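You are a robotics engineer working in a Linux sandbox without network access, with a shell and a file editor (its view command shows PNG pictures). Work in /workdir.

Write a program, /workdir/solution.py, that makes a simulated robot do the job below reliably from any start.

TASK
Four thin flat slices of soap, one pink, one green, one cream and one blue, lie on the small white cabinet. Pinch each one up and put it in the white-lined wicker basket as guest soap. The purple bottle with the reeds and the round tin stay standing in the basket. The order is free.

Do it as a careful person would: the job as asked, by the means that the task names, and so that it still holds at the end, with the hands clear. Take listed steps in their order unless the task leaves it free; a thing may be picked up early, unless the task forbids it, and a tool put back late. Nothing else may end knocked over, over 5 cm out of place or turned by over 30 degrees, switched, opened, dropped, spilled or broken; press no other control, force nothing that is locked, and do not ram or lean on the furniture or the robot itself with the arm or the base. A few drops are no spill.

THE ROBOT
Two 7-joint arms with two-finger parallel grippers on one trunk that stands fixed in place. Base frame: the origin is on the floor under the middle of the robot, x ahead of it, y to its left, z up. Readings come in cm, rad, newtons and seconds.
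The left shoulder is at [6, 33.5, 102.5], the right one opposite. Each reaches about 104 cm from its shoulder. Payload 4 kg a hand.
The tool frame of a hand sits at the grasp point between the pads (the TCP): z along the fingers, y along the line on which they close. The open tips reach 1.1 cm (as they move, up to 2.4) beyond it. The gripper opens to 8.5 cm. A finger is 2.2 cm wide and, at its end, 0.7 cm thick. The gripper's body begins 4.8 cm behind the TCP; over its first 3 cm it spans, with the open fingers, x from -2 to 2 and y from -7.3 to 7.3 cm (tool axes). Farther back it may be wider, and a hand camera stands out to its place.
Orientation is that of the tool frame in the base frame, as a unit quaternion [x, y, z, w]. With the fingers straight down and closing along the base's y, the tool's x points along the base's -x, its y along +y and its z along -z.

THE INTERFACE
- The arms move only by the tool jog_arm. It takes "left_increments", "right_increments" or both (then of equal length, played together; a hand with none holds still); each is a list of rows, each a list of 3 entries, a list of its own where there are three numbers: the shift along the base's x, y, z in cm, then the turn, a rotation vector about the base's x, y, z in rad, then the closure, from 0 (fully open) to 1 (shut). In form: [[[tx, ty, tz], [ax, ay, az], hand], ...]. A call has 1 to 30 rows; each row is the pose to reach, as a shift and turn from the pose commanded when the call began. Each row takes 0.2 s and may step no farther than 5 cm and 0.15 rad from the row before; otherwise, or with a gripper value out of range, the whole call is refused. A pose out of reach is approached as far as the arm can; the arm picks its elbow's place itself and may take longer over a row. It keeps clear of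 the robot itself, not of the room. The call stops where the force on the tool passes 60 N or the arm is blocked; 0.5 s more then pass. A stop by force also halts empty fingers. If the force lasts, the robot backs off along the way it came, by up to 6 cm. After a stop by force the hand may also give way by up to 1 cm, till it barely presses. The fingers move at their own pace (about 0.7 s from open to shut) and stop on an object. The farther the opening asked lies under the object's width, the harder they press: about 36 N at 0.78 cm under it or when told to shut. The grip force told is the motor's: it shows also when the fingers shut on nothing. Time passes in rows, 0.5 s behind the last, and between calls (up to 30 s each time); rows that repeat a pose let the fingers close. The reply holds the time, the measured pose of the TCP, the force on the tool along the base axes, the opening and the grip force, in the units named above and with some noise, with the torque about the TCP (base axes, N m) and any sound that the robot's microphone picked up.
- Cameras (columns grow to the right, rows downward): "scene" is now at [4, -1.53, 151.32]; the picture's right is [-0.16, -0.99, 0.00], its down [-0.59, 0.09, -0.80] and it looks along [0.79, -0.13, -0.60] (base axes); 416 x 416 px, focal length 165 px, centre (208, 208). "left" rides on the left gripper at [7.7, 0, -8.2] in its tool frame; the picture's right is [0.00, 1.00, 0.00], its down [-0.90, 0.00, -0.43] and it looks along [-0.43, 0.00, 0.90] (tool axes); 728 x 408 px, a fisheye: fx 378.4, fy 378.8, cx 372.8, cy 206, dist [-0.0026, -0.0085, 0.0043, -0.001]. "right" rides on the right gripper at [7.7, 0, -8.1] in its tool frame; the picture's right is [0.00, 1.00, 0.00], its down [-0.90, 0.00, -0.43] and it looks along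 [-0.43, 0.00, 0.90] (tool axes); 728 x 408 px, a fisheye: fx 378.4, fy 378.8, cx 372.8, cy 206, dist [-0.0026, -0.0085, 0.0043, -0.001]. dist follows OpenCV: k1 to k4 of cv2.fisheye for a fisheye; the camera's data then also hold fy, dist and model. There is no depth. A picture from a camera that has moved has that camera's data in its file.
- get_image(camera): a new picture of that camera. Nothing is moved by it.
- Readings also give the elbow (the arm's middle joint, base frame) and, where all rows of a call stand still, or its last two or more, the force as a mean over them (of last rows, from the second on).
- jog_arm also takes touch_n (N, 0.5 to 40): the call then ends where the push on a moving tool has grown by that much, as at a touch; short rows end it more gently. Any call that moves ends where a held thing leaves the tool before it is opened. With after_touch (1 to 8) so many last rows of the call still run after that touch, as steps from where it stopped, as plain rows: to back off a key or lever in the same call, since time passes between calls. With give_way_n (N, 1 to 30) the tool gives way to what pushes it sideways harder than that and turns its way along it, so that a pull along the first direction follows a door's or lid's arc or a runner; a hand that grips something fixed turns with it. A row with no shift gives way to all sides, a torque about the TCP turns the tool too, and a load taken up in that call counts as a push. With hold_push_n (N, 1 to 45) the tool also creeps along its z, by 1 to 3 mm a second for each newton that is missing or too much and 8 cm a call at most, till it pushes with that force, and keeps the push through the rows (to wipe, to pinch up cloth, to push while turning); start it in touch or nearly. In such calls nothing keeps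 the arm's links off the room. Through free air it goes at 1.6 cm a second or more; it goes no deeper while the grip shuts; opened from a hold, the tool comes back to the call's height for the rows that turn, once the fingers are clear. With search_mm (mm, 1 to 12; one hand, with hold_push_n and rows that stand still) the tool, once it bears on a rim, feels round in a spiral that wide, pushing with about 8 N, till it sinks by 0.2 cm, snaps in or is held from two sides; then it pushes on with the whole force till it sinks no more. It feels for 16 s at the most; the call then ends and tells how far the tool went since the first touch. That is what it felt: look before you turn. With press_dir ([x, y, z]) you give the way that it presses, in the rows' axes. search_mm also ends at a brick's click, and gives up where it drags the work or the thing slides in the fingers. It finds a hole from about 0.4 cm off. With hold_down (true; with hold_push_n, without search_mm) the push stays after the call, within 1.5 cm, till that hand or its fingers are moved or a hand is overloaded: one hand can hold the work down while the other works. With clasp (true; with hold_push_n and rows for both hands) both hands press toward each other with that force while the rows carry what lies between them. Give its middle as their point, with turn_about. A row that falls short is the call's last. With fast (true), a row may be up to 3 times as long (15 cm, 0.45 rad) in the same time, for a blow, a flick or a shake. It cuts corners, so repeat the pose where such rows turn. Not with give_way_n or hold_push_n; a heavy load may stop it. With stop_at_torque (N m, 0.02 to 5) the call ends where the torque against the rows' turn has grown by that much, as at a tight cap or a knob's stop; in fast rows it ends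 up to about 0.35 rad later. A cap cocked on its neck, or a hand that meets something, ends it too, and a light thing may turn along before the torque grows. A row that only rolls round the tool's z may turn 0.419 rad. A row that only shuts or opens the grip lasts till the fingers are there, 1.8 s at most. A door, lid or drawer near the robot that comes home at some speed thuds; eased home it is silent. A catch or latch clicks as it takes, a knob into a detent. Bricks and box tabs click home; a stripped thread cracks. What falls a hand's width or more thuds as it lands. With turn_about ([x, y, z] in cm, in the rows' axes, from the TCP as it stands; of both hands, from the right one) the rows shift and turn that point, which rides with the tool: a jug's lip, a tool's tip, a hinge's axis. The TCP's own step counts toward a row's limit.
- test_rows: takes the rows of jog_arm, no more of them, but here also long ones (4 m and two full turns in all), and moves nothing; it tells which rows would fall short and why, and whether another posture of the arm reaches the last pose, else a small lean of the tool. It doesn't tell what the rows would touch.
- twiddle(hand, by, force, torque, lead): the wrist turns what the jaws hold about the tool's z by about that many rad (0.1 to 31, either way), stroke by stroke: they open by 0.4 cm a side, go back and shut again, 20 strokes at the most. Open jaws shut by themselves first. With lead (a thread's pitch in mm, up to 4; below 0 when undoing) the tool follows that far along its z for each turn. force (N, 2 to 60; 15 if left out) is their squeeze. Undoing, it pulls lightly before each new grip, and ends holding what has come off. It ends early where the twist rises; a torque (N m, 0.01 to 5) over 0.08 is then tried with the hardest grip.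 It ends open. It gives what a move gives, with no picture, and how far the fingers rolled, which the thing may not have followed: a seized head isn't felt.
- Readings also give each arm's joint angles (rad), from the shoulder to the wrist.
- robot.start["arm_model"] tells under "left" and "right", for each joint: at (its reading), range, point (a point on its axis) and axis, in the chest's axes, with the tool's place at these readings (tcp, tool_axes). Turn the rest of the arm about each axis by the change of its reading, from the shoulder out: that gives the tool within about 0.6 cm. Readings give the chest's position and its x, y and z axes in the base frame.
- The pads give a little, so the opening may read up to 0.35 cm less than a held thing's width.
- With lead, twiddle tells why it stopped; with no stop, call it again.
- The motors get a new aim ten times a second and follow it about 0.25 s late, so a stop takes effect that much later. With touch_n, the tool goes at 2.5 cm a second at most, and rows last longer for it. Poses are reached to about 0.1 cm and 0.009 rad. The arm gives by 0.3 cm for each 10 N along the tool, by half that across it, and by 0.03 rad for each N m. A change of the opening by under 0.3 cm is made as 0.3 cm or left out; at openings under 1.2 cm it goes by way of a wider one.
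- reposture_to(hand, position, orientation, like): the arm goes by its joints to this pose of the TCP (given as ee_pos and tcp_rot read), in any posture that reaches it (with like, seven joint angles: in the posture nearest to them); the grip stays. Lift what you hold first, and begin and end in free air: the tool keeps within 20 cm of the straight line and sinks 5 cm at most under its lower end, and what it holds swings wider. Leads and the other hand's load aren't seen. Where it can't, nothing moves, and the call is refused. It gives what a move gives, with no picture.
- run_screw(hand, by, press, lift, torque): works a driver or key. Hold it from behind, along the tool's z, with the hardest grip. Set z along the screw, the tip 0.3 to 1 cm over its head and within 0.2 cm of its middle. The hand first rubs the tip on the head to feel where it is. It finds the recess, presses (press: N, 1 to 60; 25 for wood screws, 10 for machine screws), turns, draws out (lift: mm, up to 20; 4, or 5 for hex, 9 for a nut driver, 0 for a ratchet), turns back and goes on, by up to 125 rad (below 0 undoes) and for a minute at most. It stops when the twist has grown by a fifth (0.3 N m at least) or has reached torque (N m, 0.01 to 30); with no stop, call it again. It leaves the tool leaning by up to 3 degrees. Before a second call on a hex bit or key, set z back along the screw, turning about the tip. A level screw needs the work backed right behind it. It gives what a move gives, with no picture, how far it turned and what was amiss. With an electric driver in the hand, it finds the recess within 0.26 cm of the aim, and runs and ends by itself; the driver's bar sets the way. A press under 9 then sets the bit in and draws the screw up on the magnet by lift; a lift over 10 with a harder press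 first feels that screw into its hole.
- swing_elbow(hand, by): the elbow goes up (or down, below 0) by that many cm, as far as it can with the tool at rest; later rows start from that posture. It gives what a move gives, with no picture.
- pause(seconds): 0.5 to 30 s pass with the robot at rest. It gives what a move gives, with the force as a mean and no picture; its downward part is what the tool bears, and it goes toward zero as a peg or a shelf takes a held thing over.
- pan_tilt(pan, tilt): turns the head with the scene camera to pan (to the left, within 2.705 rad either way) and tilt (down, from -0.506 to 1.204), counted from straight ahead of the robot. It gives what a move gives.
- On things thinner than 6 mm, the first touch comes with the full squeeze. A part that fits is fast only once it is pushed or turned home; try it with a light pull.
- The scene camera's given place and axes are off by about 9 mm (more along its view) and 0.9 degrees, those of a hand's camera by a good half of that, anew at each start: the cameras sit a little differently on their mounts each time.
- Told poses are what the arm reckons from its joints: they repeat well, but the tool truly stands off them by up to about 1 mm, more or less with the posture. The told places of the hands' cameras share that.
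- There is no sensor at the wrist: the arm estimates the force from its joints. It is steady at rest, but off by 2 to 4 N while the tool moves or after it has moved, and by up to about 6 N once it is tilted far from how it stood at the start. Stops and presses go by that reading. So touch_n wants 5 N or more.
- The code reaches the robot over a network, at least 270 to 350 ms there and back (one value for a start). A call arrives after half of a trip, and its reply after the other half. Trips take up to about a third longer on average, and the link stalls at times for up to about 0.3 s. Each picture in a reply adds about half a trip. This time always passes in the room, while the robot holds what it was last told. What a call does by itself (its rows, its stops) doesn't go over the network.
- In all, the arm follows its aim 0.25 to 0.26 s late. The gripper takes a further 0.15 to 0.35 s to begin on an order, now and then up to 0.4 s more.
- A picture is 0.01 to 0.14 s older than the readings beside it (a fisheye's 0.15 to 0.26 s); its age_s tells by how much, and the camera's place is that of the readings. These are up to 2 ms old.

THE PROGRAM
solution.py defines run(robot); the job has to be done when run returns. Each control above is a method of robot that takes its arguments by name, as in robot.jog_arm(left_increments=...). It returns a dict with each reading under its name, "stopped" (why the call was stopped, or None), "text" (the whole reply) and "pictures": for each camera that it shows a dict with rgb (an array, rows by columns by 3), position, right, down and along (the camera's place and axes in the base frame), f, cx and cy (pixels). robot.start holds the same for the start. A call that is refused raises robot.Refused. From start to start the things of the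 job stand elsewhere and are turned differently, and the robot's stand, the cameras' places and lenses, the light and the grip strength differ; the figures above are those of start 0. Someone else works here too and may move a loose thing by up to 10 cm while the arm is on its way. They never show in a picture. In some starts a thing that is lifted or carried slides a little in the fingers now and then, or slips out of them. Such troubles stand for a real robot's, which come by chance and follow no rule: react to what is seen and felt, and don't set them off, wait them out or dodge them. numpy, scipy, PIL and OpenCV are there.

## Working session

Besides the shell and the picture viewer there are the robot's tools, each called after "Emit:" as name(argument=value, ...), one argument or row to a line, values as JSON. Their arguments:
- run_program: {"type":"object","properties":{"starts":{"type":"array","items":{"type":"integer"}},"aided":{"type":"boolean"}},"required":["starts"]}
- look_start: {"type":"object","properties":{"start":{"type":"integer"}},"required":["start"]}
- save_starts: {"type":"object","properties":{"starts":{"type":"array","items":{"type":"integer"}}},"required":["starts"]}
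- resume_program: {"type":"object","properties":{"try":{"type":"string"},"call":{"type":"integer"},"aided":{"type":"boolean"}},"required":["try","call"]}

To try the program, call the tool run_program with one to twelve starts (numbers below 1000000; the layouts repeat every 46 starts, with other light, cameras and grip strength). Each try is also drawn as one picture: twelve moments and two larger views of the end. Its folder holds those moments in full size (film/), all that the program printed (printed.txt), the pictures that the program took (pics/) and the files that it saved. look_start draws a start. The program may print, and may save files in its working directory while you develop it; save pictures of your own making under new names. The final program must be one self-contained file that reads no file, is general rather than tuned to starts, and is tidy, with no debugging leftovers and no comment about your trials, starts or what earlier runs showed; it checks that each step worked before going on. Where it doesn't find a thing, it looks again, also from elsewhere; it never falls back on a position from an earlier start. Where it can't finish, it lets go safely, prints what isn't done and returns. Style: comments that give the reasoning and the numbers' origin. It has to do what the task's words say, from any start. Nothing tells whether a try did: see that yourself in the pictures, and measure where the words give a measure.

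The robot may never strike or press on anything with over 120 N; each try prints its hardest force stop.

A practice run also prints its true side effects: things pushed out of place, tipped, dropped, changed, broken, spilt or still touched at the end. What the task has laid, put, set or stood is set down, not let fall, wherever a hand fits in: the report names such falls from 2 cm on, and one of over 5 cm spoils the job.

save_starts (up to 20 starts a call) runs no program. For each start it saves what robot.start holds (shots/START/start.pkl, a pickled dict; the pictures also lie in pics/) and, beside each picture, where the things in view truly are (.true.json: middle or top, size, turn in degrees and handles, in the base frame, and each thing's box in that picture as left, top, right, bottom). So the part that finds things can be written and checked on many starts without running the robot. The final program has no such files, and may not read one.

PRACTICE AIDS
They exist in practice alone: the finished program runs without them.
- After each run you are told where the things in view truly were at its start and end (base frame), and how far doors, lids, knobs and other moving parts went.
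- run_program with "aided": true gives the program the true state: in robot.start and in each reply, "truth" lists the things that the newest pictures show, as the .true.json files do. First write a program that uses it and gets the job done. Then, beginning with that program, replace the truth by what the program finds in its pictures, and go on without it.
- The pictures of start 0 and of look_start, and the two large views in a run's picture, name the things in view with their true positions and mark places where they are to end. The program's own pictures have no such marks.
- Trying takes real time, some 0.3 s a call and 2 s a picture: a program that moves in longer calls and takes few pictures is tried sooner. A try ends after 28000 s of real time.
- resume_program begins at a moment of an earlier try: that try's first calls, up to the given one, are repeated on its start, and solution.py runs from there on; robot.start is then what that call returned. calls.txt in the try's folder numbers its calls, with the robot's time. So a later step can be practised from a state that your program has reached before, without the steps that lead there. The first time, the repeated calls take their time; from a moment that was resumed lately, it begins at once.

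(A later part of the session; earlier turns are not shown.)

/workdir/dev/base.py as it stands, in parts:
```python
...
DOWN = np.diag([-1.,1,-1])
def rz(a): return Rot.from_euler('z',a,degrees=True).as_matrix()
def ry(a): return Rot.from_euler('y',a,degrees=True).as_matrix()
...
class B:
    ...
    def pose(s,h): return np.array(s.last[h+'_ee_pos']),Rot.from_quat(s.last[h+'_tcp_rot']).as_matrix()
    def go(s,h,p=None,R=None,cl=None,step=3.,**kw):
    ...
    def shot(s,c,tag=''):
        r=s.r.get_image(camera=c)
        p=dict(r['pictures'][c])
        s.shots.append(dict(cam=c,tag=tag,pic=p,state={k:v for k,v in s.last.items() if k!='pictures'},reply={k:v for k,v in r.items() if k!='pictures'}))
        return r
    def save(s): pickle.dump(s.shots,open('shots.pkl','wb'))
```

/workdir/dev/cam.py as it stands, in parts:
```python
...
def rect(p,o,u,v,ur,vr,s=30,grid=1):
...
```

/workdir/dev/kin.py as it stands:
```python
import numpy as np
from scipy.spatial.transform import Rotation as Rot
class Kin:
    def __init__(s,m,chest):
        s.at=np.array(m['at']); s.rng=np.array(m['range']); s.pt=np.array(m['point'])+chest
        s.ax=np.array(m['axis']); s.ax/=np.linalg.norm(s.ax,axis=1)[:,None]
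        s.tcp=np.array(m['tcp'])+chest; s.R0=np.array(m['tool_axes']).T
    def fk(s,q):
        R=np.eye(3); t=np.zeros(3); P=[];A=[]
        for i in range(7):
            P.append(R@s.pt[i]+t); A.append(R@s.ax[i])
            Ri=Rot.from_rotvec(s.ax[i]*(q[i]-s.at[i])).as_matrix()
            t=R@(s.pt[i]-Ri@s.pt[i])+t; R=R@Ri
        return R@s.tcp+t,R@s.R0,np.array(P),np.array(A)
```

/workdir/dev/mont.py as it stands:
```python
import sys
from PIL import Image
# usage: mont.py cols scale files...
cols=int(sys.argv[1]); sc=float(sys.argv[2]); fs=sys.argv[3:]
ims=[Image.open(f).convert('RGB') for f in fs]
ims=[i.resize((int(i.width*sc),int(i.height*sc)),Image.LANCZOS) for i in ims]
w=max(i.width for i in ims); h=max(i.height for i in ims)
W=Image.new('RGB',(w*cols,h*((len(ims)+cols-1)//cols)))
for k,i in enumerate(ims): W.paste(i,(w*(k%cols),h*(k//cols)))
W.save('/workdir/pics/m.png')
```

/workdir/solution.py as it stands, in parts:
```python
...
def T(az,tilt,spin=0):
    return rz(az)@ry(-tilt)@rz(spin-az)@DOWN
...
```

Emit:
run_program(
  starts=[0],
  aided=true,
)

```text
start 0: the program ran to its end; ended at 74 s after 52 calls; force stops 0; side effects: none; picture: runs/005_start0/film.png
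truly, at the start (base frame, cm): soap end middle [74.8, -15.5, 78.7], turned -2.0 degrees; wicker basket top [71.5, 4.5, 78.7], turned 0.0 degrees; soap end middle [65.4, -13.0, 78.7], turned 143.0 degrees; soap end middle [71.8, -10.2, 78.7], turned 20.0 degrees; soap end middle [69.0, 16.7, 78.7], turned 90.0 degrees; diffuser flower middle [75.1, -0.6, 88.9], turned -20.0 degrees
truly, at the end (base frame, cm): soap end middle [74.8, -15.5, 78.7], turned -2.0 degrees; wicker basket top [71.5, 4.5, 78.7], turned 0.0 degrees; soap end middle [65.4, -13.0, 78.7], turned 143.0 degrees; soap end middle [71.8, -10.2, 78.7], turned 20.0 degrees; soap end middle [69.0, 16.7, 78.7], turned 90.0 degrees; diffuser flower middle [75.1, -0.6, 88.9], turned -20.0 degrees; diffuser reed middle [75.9, -0.3, 90.8], turned 25.0 degrees; diffuser reed middle [74.7, 0.1, 89.6], turned -65.0 degrees; diffuser reed middle [74.7, 0.8, 89.8], turned -110.0 degrees; diffuser reed middle [75.1, 1.3, 90.0], turned -155.0 degrees; diffuser reed middle [76.3, 0.2, 90.6], turned 70.0 degrees; diffuser reed middle [75.8, 1.3, 90.2], turned 160.0 degrees; diffuser reed middle [76.3, 0.8, 90.4], turned 115.0 degrees; reed diffuser bottle middle [75.5, 0.5, 84.1], turned -20.0 degrees; patterned tin middle [70.5, 6.0, 82.9], turned -12.0 degrees; wicker basket middle [71.5, 4.5, 82.6], turned 3.0 degrees
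 0.255, 1.208, -0.201, 1.072, -0.239] None t 27.8 1.9
left go [66. 12. 98.] err [ 0.02 -0.03  0.05] 0.0035 gap 8.51 F [0.0, -0.7, -1.2] q [0.546, 0.724, 0.456, 1.068, -0.335, 1.236, -1.007] None t 30.9 3.1
left go [69. 12. 98.] err [-0.02  0.05 -0.01] 0.0088 gap 8.51 F [-0.9, -1.9, -2.1] q [0.541, 0.826, 0.581, 0.904, -0.463, 1.347, -1.662] None t 33.6 2.7
left go [70. 16. 92.] err [ 0.01 -0.06  0.08] 0.0047 gap 8.51 F [-0.9, -1.8, -0.8] q [0.34, 0.871, 0.452, 1.0, -0.618, 1.267, -1.45] None t 35.6 1.9
left go [ 69.  12. 100.] err [-0.05 -0.02 -0.05] 0.0045 gap 8.51 F [0.1, -0.9, -1.5] q [0.539, 0.81, 0.574, 0.869, -0.44, 1.381, -1.681] None t 37.8 2.2
left go [ 55.  12. 104.] err [0.06 0.01 0.06] 0.0064 gap 8.51 F [-0.3, -1.5, -0.9] q [0.59, 0.422, 0.286, 1.363, -0.126, 1.196, -0.298] None t 42.3 4.9
left go [ 55.  12. 104.] err [ 0.01  0.05 -0.06] 0.0048 gap 8.51 F [0.1, -0.7, -1.4] q [0.386, 0.421, -0.037, 1.358, 0.03, 1.187, 1.141] None t 46.7 4.6
left go [55.  8. 96.] err [-0.04  0.02  0.01] 0.0071 gap 8.51 F [0.4, -0.6, -2.4] q [0.372, 0.475, -0.3, 1.614, 0.459, 0.834, 2.244] None t 51.1 4.5
left go [54.  6. 86.] err [ 0.02 -0.07  0.04] 0.0061 gap 8.51 F [0.2, -1.5, -1.8] q [1.302, 0.714, 0.784, 2.056, 0.899, -0.003, 1.452] None t 53.9 2.9
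left go [ 40.  30. 112.] err [-0.08  0.06 -0.01] 0.0045 gap 8.51 F [0.5, -1.3, -0.9] q [-0.101, 0.068, -0.195, 1.552, 0.009, 1.52, 3.044] None t 58.1 5.1
right go [ 52. -12. 108.] err [-0.07  0.06 -0.05] 0.0055 gap 8.51 F [1.7, -1.2, 1.0] q [-0.087, 0.44, -0.927, 1.4, 0.546, 1.302, 2.274] None t 60.8 3.9
right go [ 58.  -4. 106.] err [ 0.05 -0.05  0.02] 0.0063 gap 8.51 F [-1.5, 0.7, 0.5] q [0.051, 0.691, -1.016, 1.148, 0.717, 1.363, 2.894] None t 63.5 3.3
right go [ 64. -12. 100.] err [-3.17  4.35  3.3 ] 0.4802 gap 8.51 F [0.4, 0.0, 0.3] q [-0.063, 1.203, -1.957, 1.194, 1.557, 1.873, 3.056] None t 66.3 3.6
right go [ 70. -12.  94.] err [-9.14  4.25  9.17] 0.5184 gap 8.51 F [0.4, 0.3, -0.2] q [-0.056, 1.218, -1.983, 1.194, 1.583, 1.895, 3.054] None t 67.9 1.6
right go [ 70. -15.  88.] err [-9.05  7.06 14.85] 0.7696 gap 8.51 F [-0.3, -0.5, 0.0] q [-0.068, 1.227, -1.986, 1.201, 1.578, 1.887, 3.065] None t 69.6 1.6
right go [ 60.  -5. 100.] err [ 0.94 -2.94  2.87] 1.3497 gap 8.51 F [-0.3, -0.6, 0.1] q [-0.068, 1.227, -1.986, 1.199, 1.578, 1.887, 3.065] None t 71.3 1.6
right go [60.  0. 98.] err [ 0.94 -7.94  4.87] 2.0465 gap 8.51 F [-0.3, -0.5, 0.1] q [-0.068, 1.227, -1.986, 1.199, 1.578, 1.887, 3.065] None t 73.0 1.7
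```

```bash
cd /workdir/runs/005_start0/pics; ls *left.png | tr '\n' ' '; python3 /workdir/dev/mont.py 2 1 007_left.png 009_left.png 011_left.png 013_left.png 015_left.png 021_left.png 027_left.png 037_left.png
```

```text
000_left.png 003_left.png 006_left.png 008_left.png 011_left.png 013_left.png 015_left.png 018_left.png 020_left.png 023_left.png 025_left.png 028_left.png 030_left.png 032_left.png 035_left.png 038_left.png 040_left.png 043_left.png 045_left.png Traceback (most recent call last):
  File "/workdir/dev/mont.py", line 5, in <module>
    ims=[Image.open(f).convert('RGB') for f in fs]
         ~~~~~~~~~~^^^
    fp = builtins.open(filename, "rb")
FileNotFoundError: [Errno 2] No such file or directory: '007_left.png'
```

View /workdir/pics/m.png

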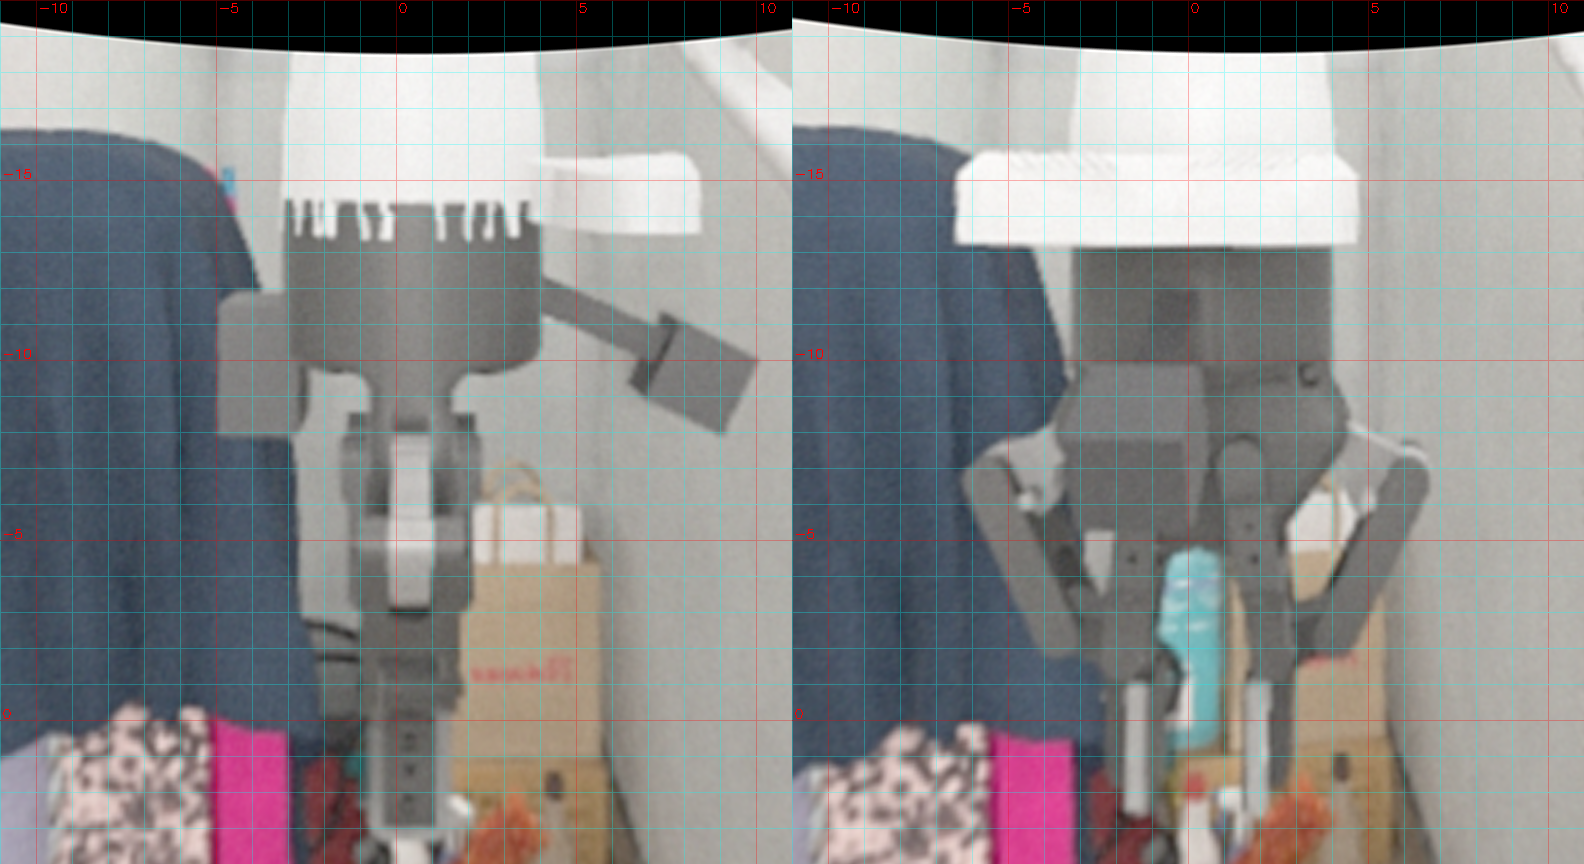

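```bash
cd /workdir/runs/005_start0/pics; python3 /workdir/dev/mont.py 2 1 011_left.png 013_left.png 018_left.png 023_left.png 025_left.png 032_left.png 038_left.png 045_left.png
```

```text
(no output)
```

View /workdir/pics/m.png

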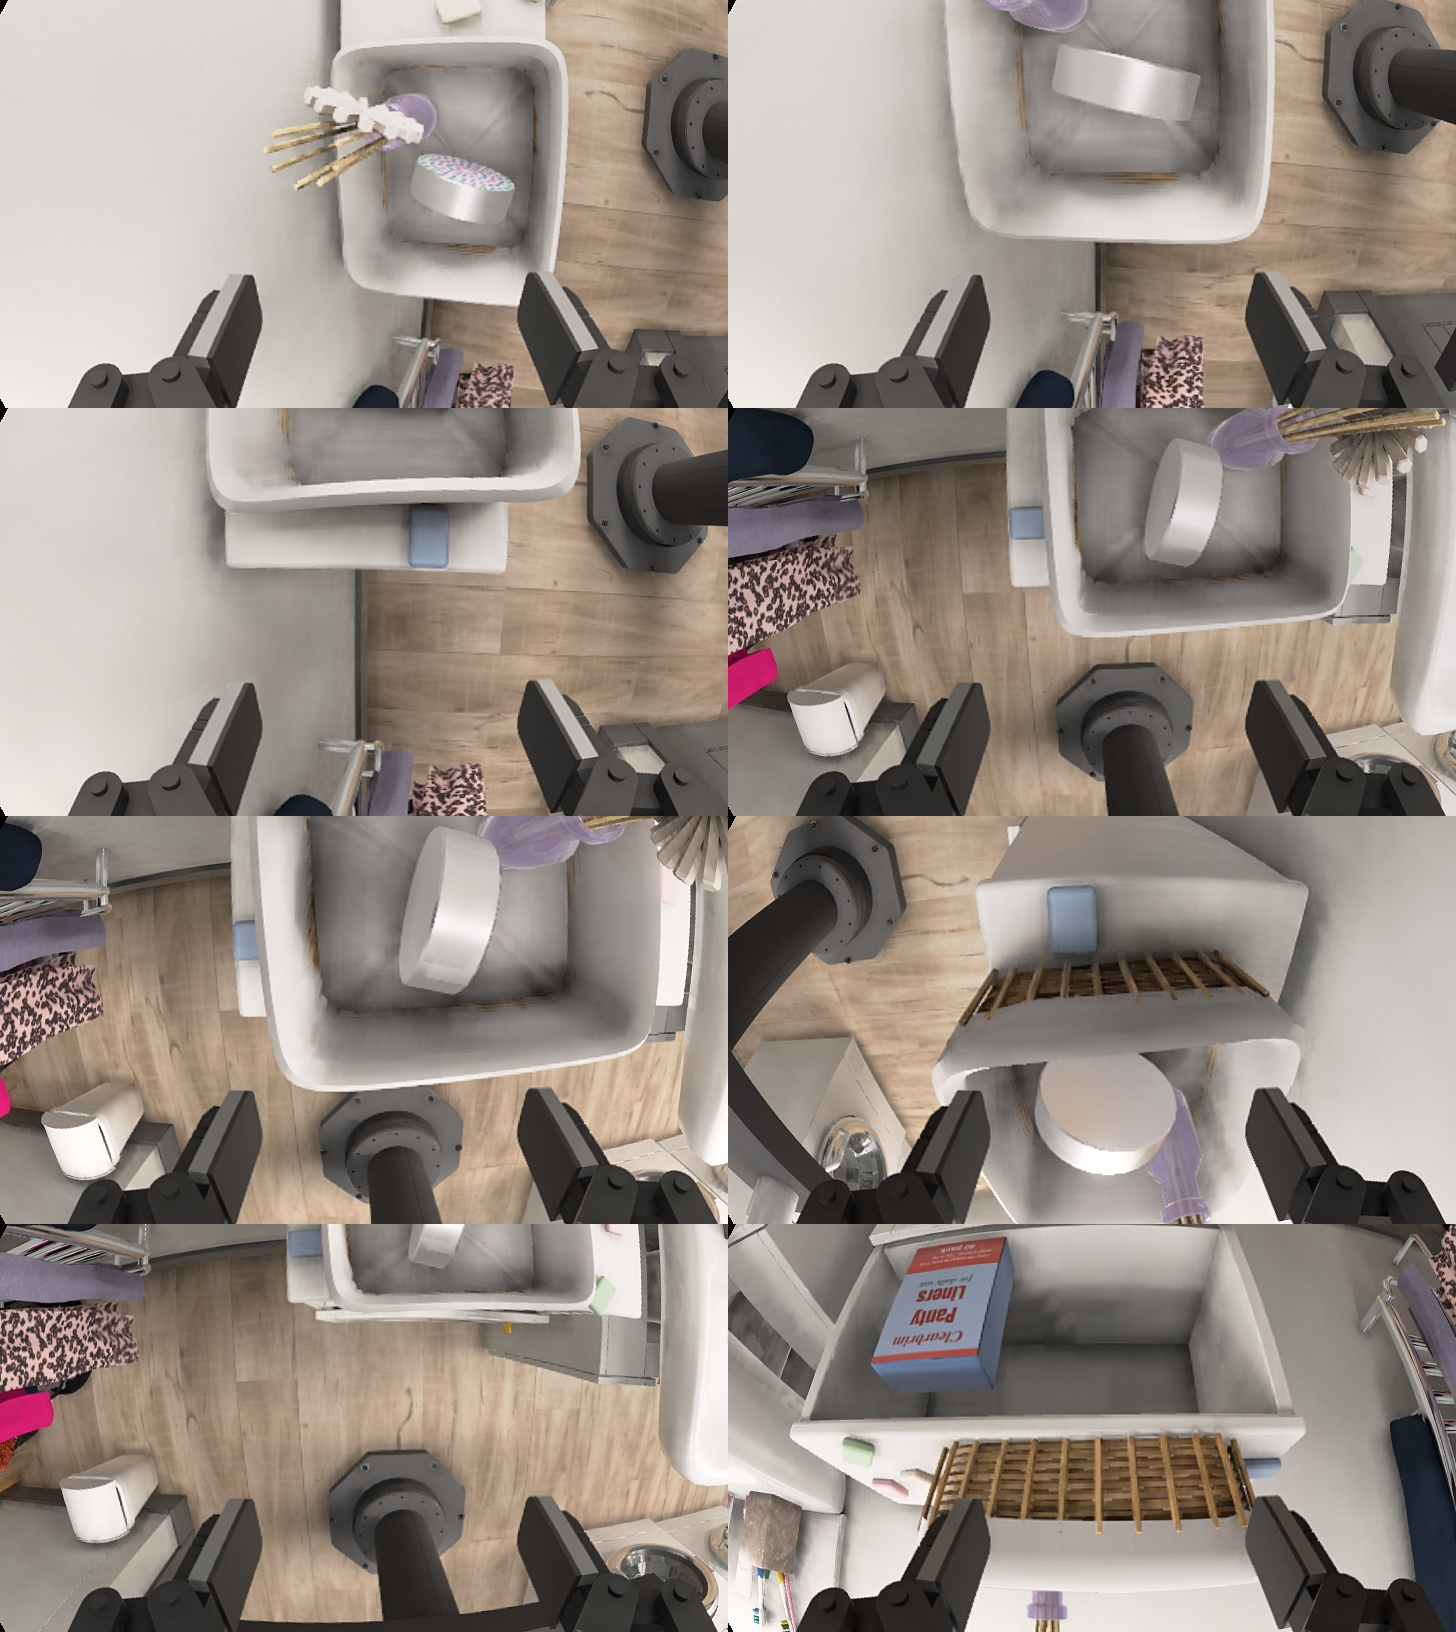

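```bash
cd /workdir/dev; cat > ba.py <<'EOF'
import numpy as np, cv2, itertools
from scipy.spatial.transform import Rotation as Rot
from scipy.optimize import least_squares
def camrays(p,uv):
    x=(uv[...,0]-p['cx'])/p['f']; y=(uv[...,1]-p['cy'])/p['fy']; td=np.hypot(x,y)+1e-12; t=td.copy(); k=p['dist']
    for _ in range(5): t=td/(1+k[0]*t**2+k[1]*t**4+k[2]*t**6+k[3]*t**8)
    return np.stack([np.sin(t)*x/td,np.sin(t)*y/td,np.cos(t)],-1)
def axes(p): return np.stack([p['right'],p['down'],p['along']],1)
def fix(p,x):
    q=dict(p); A=axes(p); q['position']=p['position']+A@x[:3]; A=A@Rot.from_rotvec(x[3:6]).as_matrix()
    q['right'],q['down'],q['along']=A.T; return q
def feats(p):
    g=cv2.cvtColor(p['rgb'],cv2.COLOR_RGB2GRAY)
    m=np.full(g.shape,255,np.uint8); m[245:,:290]=0; m[245:,460:]=0
    k,d=cv2.SIFT_create(1500,contrastThreshold=0.015,enable_precise_upscale=True).detectAndCompute(g,m)
    d=np.sqrt(d/d.sum(1,keepdims=True))
    return camrays(p,np.array([a.pt for a in k])+.5),d
def pairs(P,F):
    out=[]
    for i,j in itertools.combinations(range(len(P)),2):
        D=2-2*F[i][1]@F[j][1].T
        o=np.argsort(D,1)[:,:2]; r=np.arange(len(D))
        ok=(D[r,o[:,0]]<.64*D[r,o[:,1]])&(D.argmin(0)[o[:,0]]==r)
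        out.append((i,j,F[i][0][ok],F[j][0][o[ok,0]]))
    return out
def calib(P,M,verbose=False):
    I=np.concatenate([np.full(len(a),i) for i,j,a,b in M]);J=np.concatenate([np.full(len(a),j) for i,j,a,b in M])
    a=np.concatenate([m[2] for m in M]);b=np.concatenate([m[3] for m in M])
    A=np.array([axes(p) for p in P]);C=np.array([p['position'] for p in P])
    def res(x):
        Rr=A@Rot.from_rotvec(x[3:]).as_matrix(); c=C+A@x[:3]
        u=np.einsum('nij,nj->ni',Rr[I],a);v=np.einsum('nij,nj->ni',Rr[J],b);t=c[J]-c[I]
        n1=np.cross(t,u);n2=np.cross(t,v)
        return 378*(n1*v).sum(1)/np.sqrt((n1**2).sum(1)+(n2**2).sum(1))
    x=np.zeros(6); ok=abs(res(x))<20
    for sc in [4,1.5,.6]:
        r=least_squares(lambda x:np.r_[res(x)[ok],x/np.array([1,1,1,.02,.02,.02])],x,loss='cauchy',f_scale=sc,x_scale=[1,1,1,.02,.02,.02]); x=r.x
    e=res(x)
    if verbose: print(len(e),(abs(e)<1).sum(),np.median(abs(e)))
    return x
if __name__=='__main__':
    import pickle
    np.set_printoptions(precision=3,suppress=True)
    S=[s for s in pickle.load(open('/workdir/runs/005_start0/shots.pkl','rb')) if s['cam']=='left']
    P=[s['pic'] for s in S]; F=[feats(p) for p in P]; M=pairs(P,F)
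    x=calib(P,M,True); print(x[:3],np.degrees(x[3:])); np.save('x0left.npy',x)
    for sub in [[0,1,2],[0,1,2,3],[0,1,2,3,4],[0,1,2,3,4,7,8],[4,5,6,7,8,9,10],[0,16,17,1],[8,9,10,11,12]]:
        x=calib(P,[m for m in M if m[0] in sub and m[1] in sub],True); print(sub,x[:3],np.degrees(x[3:]))
EOF
time python3 ba.py
```

```text
9676 6868 0.3424842663967138
[-0.472  0.171  0.046] [ 0.324 -0.363  0.119]
194 129 0.2584189076344256
[0, 1, 2] [-0.477  0.197  0.078] [ 0.267 -0.389  0.519]
303 194 0.2931810969050471
[0, 1, 2, 3] [-0.377  0.193 -0.038] [ 0.276 -0.474  0.487]
567 373 0.2899475908152503
[0, 1, 2, 3, 4] [-0.404 -0.05   0.16 ] [ 0.202 -0.452  0.506]
1298 902 0.30804672911624564
[0, 1, 2, 3, 4, 7, 8] [-0.402  0.085  0.506] [ 0.375 -0.434  0.168]
1917 1466 0.34072396052056453
[4, 5, 6, 7, 8, 9, 10] [-0.496  0.046  0.307] [ 0.288 -0.396  0.237]
348 205 0.6173957324666016
[0, 16, 17, 1] [-0.694  0.715  0.387] [ 0.611 -0.16   0.337]
807 549 0.46198146865462175
[8, 9, 10, 11, 12] [-0.385 -0.136  0.273] [ 0.245 -0.409  0.148]
real	0m3.056s
user	0m4.875s
sys	0m0.294s
```

```bash
cd /workdir/dev; cat > t.py <<'EOF'
import pickle,numpy as np
from ba import *
from kin import *
np.set_printoptions(precision=2,suppress=True,linewidth=150)
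d=pickle.load(open('/workdir/shots/0/start.pkl','rb'))
S=pickle.load(open('/workdir/runs/005_start0/shots.pkl','rb'))
for s in S[:21]:
    h=s['cam'];k=Kin(d['arm_model'][h],np.array(d['chest position']))
    p,R1,P,A=k.fk(s['state'][h+'_joint angles'])
    o=np.array(s['state'][h+'_ee_pos']); R=Rot.from_quat(s['state'][h+'_tcp_rot']).as_matrix(); c=s['pic']
    print(h,R.T@(c['position']-o),c['position']-o-R@[7.7,0,-8.15],Rot.from_matrix(R.T@axes(c)).as_euler('zyx',degrees=True),p-o)
for s in range(6):
    d=pickle.load(open(f'/workdir/shots/{s}/start.pkl','rb'))
    for h in ['left','right']:
        o=np.array(d[h+'_ee_pos']); R=Rot.from_quat(d[h+'_tcp_rot']).as_matrix(); c=d['pictures'][h]
        print(s,h,R.T@(c['position']-o),Rot.from_matrix(R.T@axes(c)).as_euler('zyx',degrees=True),c['f'],c['cx'],c['dist'].tolist())
EOF
python3 t.py
```

```text
left [ 7.79  0.17 -8.08] [-0.07  0.18 -0.09] [ 89.92 -25.55   0.08] [0.02 0.01 0.03]
left [ 7.63  0.19 -8.14] [-0.06  0.19 -0.04] [ 90.12 -25.5    0.08] [0.06 0.07 0.02]
left [ 7.58  0.1  -8.14] [-0.09  0.11 -0.04] [ 90.19 -25.48   0.1 ] [ 0.06 -0.    0.03]
left [ 7.52  0.15 -8.16] [-0.14  0.18 -0.06] [ 89.88 -25.36   0.16] [-0.   -0.04  0.02]
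left [ 7.48  0.03 -8.14] [-0.03  0.22 -0.03] [ 89.92 -25.54  -0.01] [ 0.02 -0.    0.01]
left [ 7.45  0.04 -8.01] [-0.03  0.24 -0.15] [ 90.   -25.41  -0.03] [ 0.03 -0.    0.02]
left [ 7.51  0.09 -8.12] [-0.09  0.17 -0.08] [ 89.92 -25.47  -0.01] [ 0.01 -0.09  0.02]
left [ 7.52 -0.06 -8.12] [-0.09  0.15 -0.08] [ 89.96 -25.43   0.06] [-0.02 -0.06 -0.08]
left [ 7.62 -0.07 -8.12] [-0.08  0.06 -0.05] [ 90.1  -25.4   -0.05] [0.07 0.03 0.  ]
left [ 7.61 -0.17 -8.16] [-0.09  0.17 -0.01] [ 89.89 -25.49  -0.05] [-0.02 -0.04  0.01]
left [ 7.76 -0.16 -8.14] [-0.08  0.15 -0.03] [ 90.08 -25.43   0.05] [0.04 0.08 0.08]
left [ 7.85 -0.07 -8.11] [-0.06  0.14 -0.06] [ 90.1  -25.51   0.07] [ 0.02  0.01 -0.03]
left [ 7.9  -0.09 -8.13] [-0.08  0.19 -0.08] [ 89.85 -25.43  -0.14] [ 0.03 -0.04 -0.03]
left [ 7.9  -0.04 -8.15] [-0.04  0.2  -0.02] [ 89.87 -25.42  -0.06] [ 0.    0.03 -0.05]
left [ 7.63 -0.2  -8.05] [-0.05  0.2  -0.12] [ 89.77 -25.58  -0.04] [0.05 0.05 0.03]
left [ 7.51  0.06 -8.12] [-0.05  0.19 -0.05] [ 89.77 -25.45  -0.11] [-0.   -0.1   0.01]
left [ 7.74  0.15 -8.13] [-0.03  0.15 -0.03] [ 89.88 -25.48   0.03] [ 0.02 -0.06  0.01]
left [ 7.8   0.17 -8.13] [-0.07  0.17 -0.08] [ 89.91 -25.48  -0.06] [0.06 0.08 0.06]
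right [ 7.79  0.07 -8.1 ] [-0.07  0.07 -0.07] [ 89.9  -25.46  -0.07] [0.02 0.06 0.03]
right [ 7.73  0.2  -8.04] [-0.12  0.14 -0.13] [ 89.97 -25.46  -0.07] [-0.03  0.05 -0.  ]
right [ 7.67  0.26 -8.14] [-0.21  0.15 -0.05] [ 89.99 -25.3    0.1 ] [-0.01  0.02  0.  ]
0 left [ 7.75  0.13 -8.06] [ 89.97 -25.44  -0.03] 378.4 372.8 [-0.0026, -0.0085, 0.0043, -0.001]
0 right [ 7.86  0.11 -8.09] [ 89.94 -25.55   0.04] 378.4 372.8 [-0.0026, -0.0085, 0.0043, -0.001]
1 left [ 7.66 -0.14 -8.1 ] [ 90.09 -25.5   -0.02] 378.4 372.8 [-0.0026, -0.0085, 0.0043, -0.001]
1 right [ 7.58 -0.12 -8.08] [ 90.09 -25.55  -0.08] 378.4 372.8 [-0.0026, -0.0085, 0.0043, -0.001]
2 left [ 7.81  0.08 -8.08] [ 89.86 -25.62   0.01] 378.4 372.8 [-0.0026, -0.0085, 0.0043, -0.001]
2 right [ 7.84 -0.01 -8.09] [ 89.91 -25.61   0.09] 378.4 372.8 [-0.0026, -0.0085, 0.0043, -0.001]
3 left [ 7.53  0.01 -8.1 ] [ 90.11 -25.55   0.08] 378.4 372.8 [-0.0026, -0.0085, 0.0043, -0.001]
3 right [ 7.55  0.1  -8.1 ] [ 90.06 -25.56   0.06] 378.4 372.8 [-0.0026, -0.0085, 0.0043, -0.001]
4 left [ 7.75 -0.14 -8.15] [ 89.94 -25.42  -0.01] 378.4 372.8 [-0.0026, -0.0085, 0.0043, -0.001]
4 right [ 7.64 -0.14 -8.09] [ 89.97 -25.49   0.03] 378.4 372.8 [-0.0026, -0.0085, 0.0043, -0.001]
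5 left [ 7.75  0.11 -8.08] [ 89.89 -25.47  -0.05] 378.4 372.8 [-0.0026, -0.0085, 0.0043, -0.001]
5 right [ 7.87  0.04 -8.11] [ 89.92 -25.43  -0.04] 378.4 372.8 [-0.0026, -0.0085, 0.0043, -0.001]
```

```bash
cd /workdir/dev; cat > t.py <<'EOF'
import pickle,numpy as np,cv2
from cam import *; from ba import fix
S=[s for s in pickle.load(open('/workdir/runs/005_start0/shots.pkl','rb')) if s['cam']=='left']
x=np.load('x0left.npy'); P=[fix(s['pic'],x) for s in S]
a=np.radians(3); u=np.array([np.cos(a),np.sin(a),0]); v=np.array([-np.sin(a),np.cos(a),0]); z=np.array([0,0,1.])
o=np.array([71.45,4.65,0])
A=[rect(P[4],o+87*z,u,v,(-12,12),(-12,12),32),rect(P[4],o+78.7*z,u,v,(-12,12),(-12,12),32)]
B=[rect(P[17],o+78.2*z-7.8*u,v,-z,(-12,12),(-12,4),32),rect(P[12],o+78.2*z,u,v,(-12,12),(2,18),32)]
cv2.imwrite('/workdir/pics/m.png',np.vstack([np.hstack(A),np.hstack(B)])[...,::-1])
EOF
python3 t.py
```

```text
(no output)
```

View /workdir/pics/m.png

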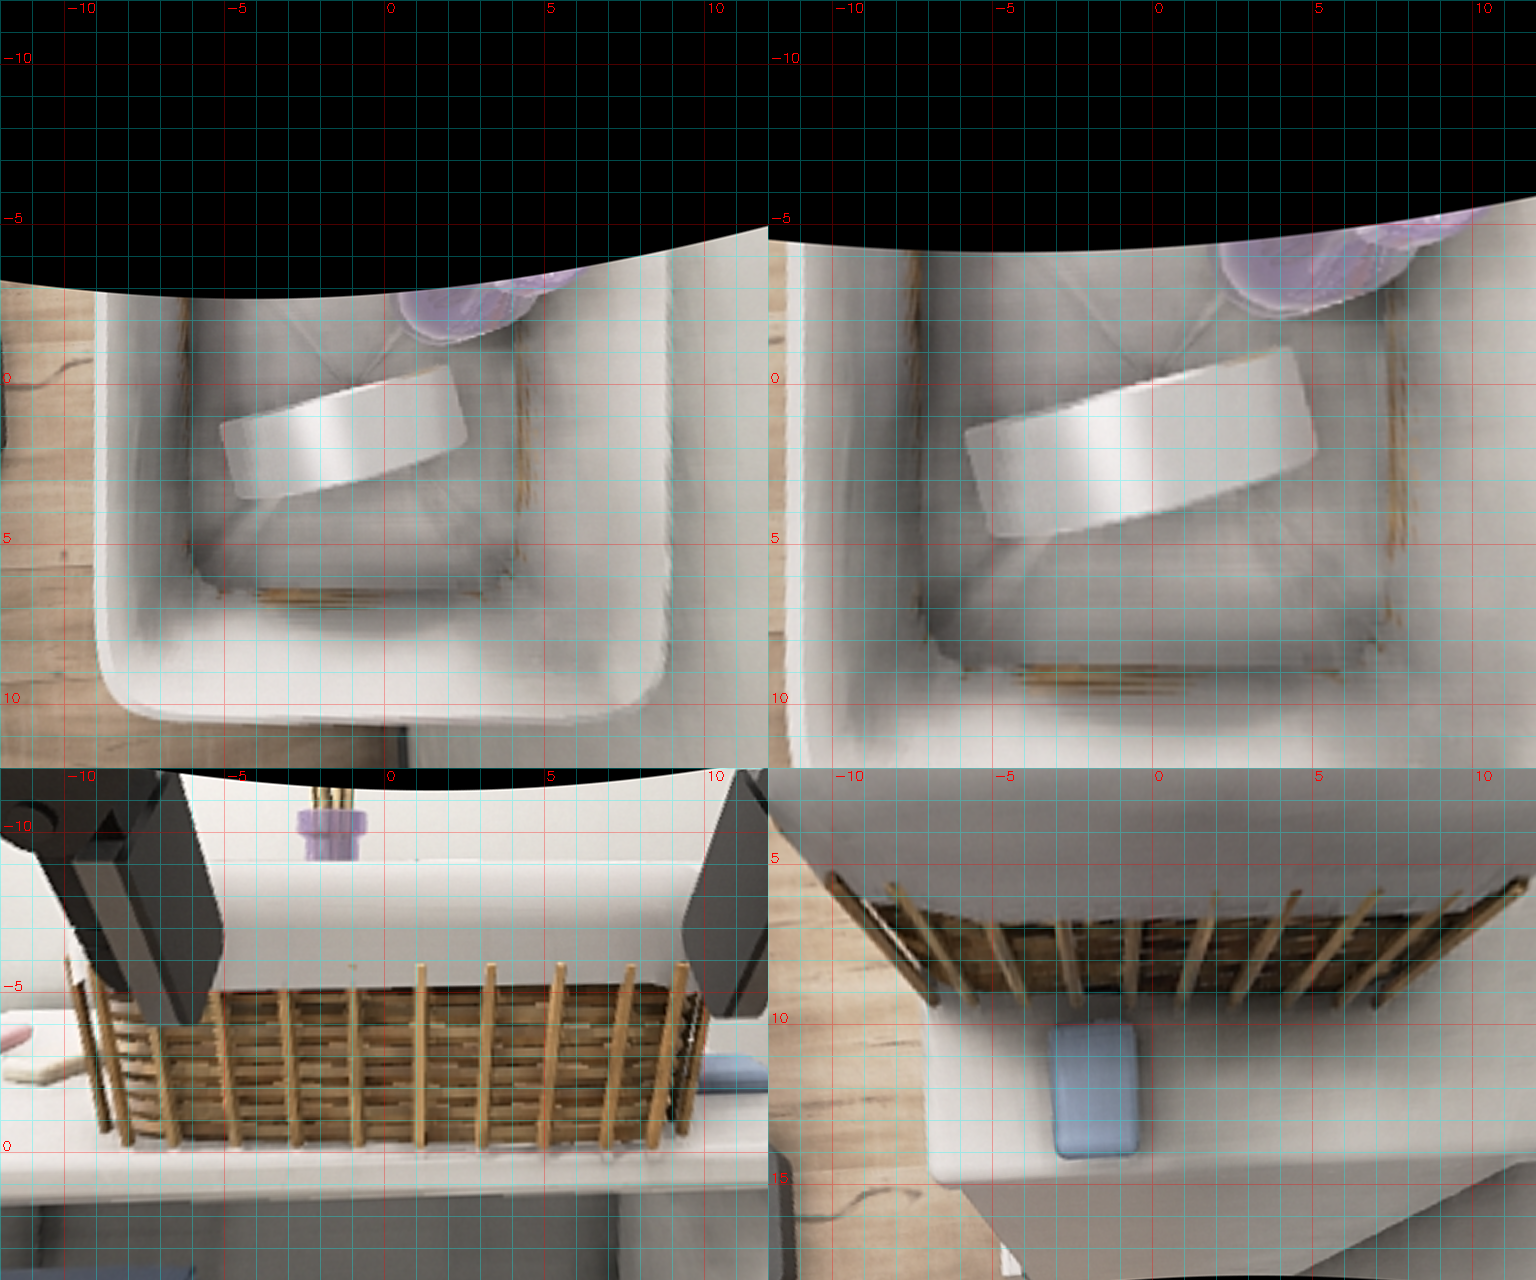

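```bash
cd /workdir; cat dev/base.py > solution.py; cat >> solution.py <<'EOF'
def T(az,tilt,spin=0):
    return rz(az)@ry(-tilt)@rz(spin-az)@DOWN
def run(robot):
    import builtins
    b=B(robot)
    pr=print
    globals()['print']=lambda *a,**k:None
    h='left'
    def tr(tag):
        t=b.last['truth']; o=[]
        for x in t:
            if x['name'] in('wicker basket','patterned tin','reed diffuser bottle') and 'centre' in x: o.append((x['name'][:3],x['centre'],x['yaw'],x['tilt']))
        p,R=b.pose(h)
        pr(tag,'tip',(p+2.4*R[:,2]).round(2),b.last[h+'_contact_force'],o)
    def tip(p,R,tag=None,step=3):
        b.go(h,np.array(p)-2.4*R[:,2],R,step=step)
        if tag: tr(tag)
    b.go('right',[40,-30,112],DOWN)
    b.go(h,[55,15,104],T(-20,10,130),cl=1)
    b.go(h,[60,15,104],T(-20,10,273))
    b.go(h,[68,8,104],T(-20,15,273)); b.shot(h)
    R=T(0,0,273)
    tip([71,11,92],R,'0'); tip([71,11,86],R)
    for y in [12,12.5,13,13.5]: tip([71,y,86],R,'left-in-top',.3)
    tip([71,11,86],R)
    for x in [65,64.5,64,63.5,63]: tip([x,10,86],R,'front-in-top',1 if x==65 else .3)
    tip([71,10.5,86],R)
    R=T(0,25,273)
    tip([74,10.7,86],R); tip([76,10.7,80],R,'down',1)
    for x in [77,77.5,78,78.5]: tip([x,10.7,80],R,'back-in-low',.3)
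    tip([76,10.7,80],R); tip([73,10.7,90],R,'up',1)
    R=T(0,0,273)
    tip([71,19,92],R); tip([71,19,86],R)
    for y in [17,16.5,16,15.5]: tip([71,y,86],R,'left-out-top',.3)
    tip([71,20,86],R); R=T(-90,25,273); tip([74,19,84],R);tip([74,19,80],R)
    for y in [16,15.5,15,14.5,14]: tip([74,y,80],R,'left-out-low',.3)
    tip([74,20,84],R); R=T(0,0,258); tip([70,20,92],R); tip([70.5,10,92],R); tip([70.5,9.5,85.5],R)
    for y in [8.5,8,7.5,7,6.5,6]: tip([70.5,y,85.5],R,'tin',.3)
    tip([70.5,9,85.5],R,'tin',.3); tip([68,12,100],T(-20,15,273),'end'); b.shot(h)
EOF
```

```text
(no output)
```

Emit:
run_program(
  starts=[0],
  aided=true,
)

```text
start 0: the program ran to its end; ended at 91 s after 53 calls; force stops 0; side effects: none; picture: runs/006_start0/film.png
truly, at the start (base frame, cm): soap end middle [74.8, -15.5, 78.7], turned -2.0 degrees; wicker basket top [71.5, 4.5, 78.7], turned 0.0 degrees; soap end middle [65.4, -13.0, 78.7], turned 143.0 degrees; soap end middle [71.8, -10.2, 78.7], turned 20.0 degrees; soap end middle [69.0, 16.7, 78.7], turned 90.0 degrees; diffuser flower middle [75.1, -0.6, 88.9], turned -20.0 degrees
truly, at the end (base frame, cm): soap end middle [74.8, -15.5, 78.7], turned -2.0 degrees; wicker basket top [71.7, 2.8, 78.7], turned -1.0 degrees; soap end middle [65.4, -13.0, 78.7], turned 143.0 degrees; soap end middle [71.8, -10.2, 78.7], turned 20.0 degrees; soap end middle [69.0, 18.1, 78.7], turned 91.0 degrees; diffuser flower middle [75.2, -2.3, 88.9], turned -21.0 degrees; diffuser reed middle [74.8, -1.0, 90.0], turned -156.0 degrees; diffuser reed middle [74.8, -1.4, 89.8], turned -111.0 degrees; diffuser reed middle [74.9, -1.7, 89.6], turned -66.0 degrees; diffuser reed middle [76.0, -2.1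, 90.8], turned 24.0 degrees; diffuser reed middle [76.6, -1.3, 90.2], turned 159.0 degrees; diffuser reed middle [76.3, -1.8, 90.6], turned 69.0 degrees; diffuser reed middle [76.5, -1.6, 90.4], turned 114.0 degrees; patterned tin middle [70.3, 4.1, 82.9], turned -2.0 degrees; wicker basket middle [71.7, 2.8, 82.6], turned 2.0 degrees; reed diffuser bottle middle [75.7, -1.2, 84.1], turned -21.0 degrees
.6], 2.0, 0), ('ree', [75.6, 1.3, 84.1], -21.0, 0)]
left-out-top tip [71.03 16.08 85.97] [1.0, 1.0, 0.2] [('pat', [70.3, 6.3, 82.9], -1.0, 0), ('wic', [71.7, 5.0, 82.6], 2.0, 0), ('ree', [75.7, 0.9, 84.1], -21.0, 0)]
left-out-top tip [70.95 15.46 86.04] [-0.3, 2.1, -1.0] [('pat', [70.4, 5.6, 82.9], -1.0, 0), ('wic', [71.8, 4.4, 82.6], 2.0, 0), ('ree', [75.7, 0.3, 84.1], -21.0, 0)]
left-out-low tip [73.94 16.04 80.01] [-0.5, -0.9, -0.6] [('pat', [70.4, 5.6, 82.9], -1.0, 0), ('wic', [71.8, 4.4, 82.6], 2.0, 0), ('ree', [75.7, 0.3, 84.1], -21.0, 0)]
left-out-low tip [74.06 15.47 80.04] [-0.6, -2.1, -0.9] [('pat', [70.4, 5.6, 82.9], -1.0, 0), ('wic', [71.8, 4.3, 82.6], 2.0, 0), ('ree', [75.7, 0.2, 84.1], -21.0, 0)]
left-out-low tip [74.01 15.08 80.04] [0.5, 0.2, -0.7] [('pat', [70.4, 5.2, 82.9], -1.0, 0), ('wic', [71.8, 4.0, 82.6], 2.0, 0), ('ree', [75.7, -0.1, 84.1], -21.0, 0)]
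left-out-low tip [74.   14.42 79.97] [-0.4, 0.5, 0.3] [('pat', [70.3, 4.6, 82.9], -1.0, 0), ('wic', [71.7, 3.3, 82.6], 2.0, 0), ('ree', [75.7, -0.8, 84.1], -21.0, 0)]
left-out-low tip [73.95 13.96 79.95] [0.8, -0.2, -1.2] [('pat', [70.3, 4.1, 82.9], -1.0, 0), ('wic', [71.7, 2.8, 82.6], 2.0, 0), ('ree', [75.7, -1.2, 84.1], -21.0, 0)]
tin tip [70.52  8.51 85.59] [-0.3, 0.3, -1.9] [('pat', [70.3, 4.1, 82.9], -1.0, 0), ('wic', [71.7, 2.8, 82.6], 2.0, 0), ('ree', [75.7, -1.2, 84.1], -21.0, 0)]
tin tip [70.43  7.95 85.46] [-0.3, -1.8, -1.8] [('pat', [70.3, 4.1, 82.9], -1.0, 0), ('wic', [71.7, 2.8, 82.6], 2.0, 0), ('ree', [75.7, -1.2, 84.1], -21.0, 0)]
tin tip [70.57  7.53 85.44] [-1.9, 0.8, -1.3] [('pat', [70.3, 4.1, 82.9], -1.0, 0), ('wic', [71.7, 2.8, 82.6], 2.0, 0), ('ree', [75.7, -1.2, 84.1], -21.0, 0)]
tin tip [70.48  6.95 85.54] [-0.5, -0.7, -1.6] [('pat', [70.3, 4.1, 82.9], -1.0, 0), ('wic', [71.7, 2.8, 82.6], 2.0, 0), ('ree', [75.7, -1.2, 84.1], -21.0, 0)]
tin tip [70.53  6.51 85.53] [-0.9, -1.3, -1.8] [('pat', [70.3, 4.0, 82.9], -1.0, 2), ('wic', [71.7, 2.8, 82.6], 2.0, 0), ('ree', [75.7, -1.2, 84.1], -21.0, 0)]
tin tip [70.53  5.98 85.47] [0.0, 0.8, -1.4] [('pat', [70.3, 3.7, 83.0], -2.0, 6), ('wic', [71.7, 2.8, 82.6], 2.0, 0), ('ree', [75.7, -1.2, 84.1], -21.0, 0)]
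tin tip [70.47  9.08 85.47] [0.0, -1.2, -0.8] [('pat', [70.3, 4.1, 82.9], -2.0, 0), ('wic', [71.7, 2.8, 82.6], 2.0, 0), ('ree', [75.7, -1.2, 84.1], -21.0, 0)]
end tip [ 67.97  12.01 100.06] [-0.5, -0.8, -1.9] [('pat', [70.3, 4.1, 82.9], -2.0, 0), ('wic', [71.7, 2.8, 82.6], 2.0, 0), ('ree', [75.7, -1.2, 84.1], -21.0, 0)]
```

```bash
cd /workdir; head -20 runs/006_start0/printed.txt | sed "s/, ('ree.*//; s/'//g"
```

```text
0 tip [70.96 11.05 91.94] [-0.5, -1.2, -2.2] [(pat, [70.5, 6.0, 82.9], -12.0, 0), (wic, [71.5, 4.5, 82.6], 3.0, 0)
left-in-top tip [70.99 12.02 86.04] [-0.9, -1.2, -1.2] [(pat, [70.5, 6.0, 82.9], -12.0, 0), (wic, [71.5, 4.5, 82.6], 3.0, 0)
left-in-top tip [71.02 12.53 85.97] [-0.6, -2.0, -1.6] [(pat, [70.5, 6.0, 82.9], -12.0, 0), (wic, [71.5, 4.5, 82.6], 3.0, 0)
left-in-top tip [71.04 12.92 86.02] [-0.5, -2.2, -1.4] [(pat, [70.5, 6.0, 82.9], -12.0, 0), (wic, [71.5, 4.5, 82.6], 3.0, 0)
left-in-top tip [70.93 13.46 86.02] [-0.4, -2.3, -0.9] [(pat, [70.4, 6.6, 82.9], -13.0, 0), (wic, [71.3, 5.1, 82.6], 2.0, 0)
front-in-top tip [65.04 10.04 85.99] [1.1, -0.8, -0.9] [(pat, [70.4, 6.6, 82.9], -13.0, 0), (wic, [71.3, 5.1, 82.6], 2.0, 0)
front-in-top tip [64.54  9.96 85.95] [-0.9, -1.7, -2.0] [(pat, [70.4, 6.6, 82.9], -13.0, 0), (wic, [71.3, 5.1, 82.6], 2.0, 0)
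front-in-top tip [64.01  9.95 86.1 ] [0.3, -1.5, -1.0] [(pat, [70.0, 6.6, 82.9], -12.0, 0), (wic, [71.0, 5.1, 82.6], 3.0, 0)
front-in-top tip [63.54 10.05 86.  ] [2.8, -1.3, -1.3] [(pat, [69.6, 6.7, 82.9], -10.0, 0), (wic, [70.7, 5.3, 82.6], 5.0, 0)
front-in-top tip [62.93 10.   85.86] [1.2, -0.9, -2.0] [(pat, [69.1, 6.9, 82.9], -8.0, 0), (wic, [70.2, 5.5, 82.6], 7.0, 0)
down tip [75.97 10.63 80.03] [-0.1, -0.3, -1.6] [(pat, [69.1, 6.9, 82.9], -8.0, 0), (wic, [70.2, 5.5, 82.6], 7.0, 0)
back-in-low tip [77.02 10.82 80.04] [-1.5, -1.4, 1.3] [(pat, [69.5, 7.2, 82.9], -10.0, 0), (wic, [70.6, 5.7, 82.6], 5.0, 0)
back-in-low tip [77.48 10.56 79.99] [-2.5, -0.9, -1.2] [(wic, [70.9, 5.8, 82.6], 4.0, 0), (pat, [69.8, 7.3, 82.9], -10.0, 0)
back-in-low tip [77.99 10.67 79.96] [-2.5, -0.4, -0.5] [(wic, [71.2, 6.0, 82.6], 2.0, 0), (pat, [70.1, 7.5, 82.9], -9.0, 0)
back-in-low tip [78.45 10.75 80.05] [-2.4, -2.2, -0.4] [(wic, [71.6, 6.2, 82.6], 1.0, 0), (pat, [70.5, 7.6, 82.9], -6.0, 0)
up tip [72.96 10.79 89.92] [0.6, -0.6, -1.6] [(pat, [70.3, 7.5, 82.9], -2.0, 0), (wic, [71.6, 6.2, 82.6], 1.0, 0)
left-out-top tip [71.04 16.99 86.01] [0.3, 0.4, -1.0] [(pat, [70.3, 7.2, 82.9], -2.0, 0), (wic, [71.7, 5.9, 82.6], 1.0, 0)
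left-out-top tip [70.97 16.5  86.  ] [0.7, -0.5, -1.2] [(pat, [70.3, 6.7, 82.9], -2.0, 0), (wic, [71.7, 5.4, 82.6], 2.0, 0)
left-out-top tip [71.03 16.08 85.97] [1.0, 1.0, 0.2] [(pat, [70.3, 6.3, 82.9], -1.0, 0), (wic, [71.7, 5.0, 82.6], 2.0, 0)
left-out-top tip [70.95 15.46 86.04] [-0.3, 2.1, -1.0] [(pat, [70.4, 5.6, 82.9], -1.0, 0), (wic, [71.8, 4.4, 82.6], 2.0, 0)
```

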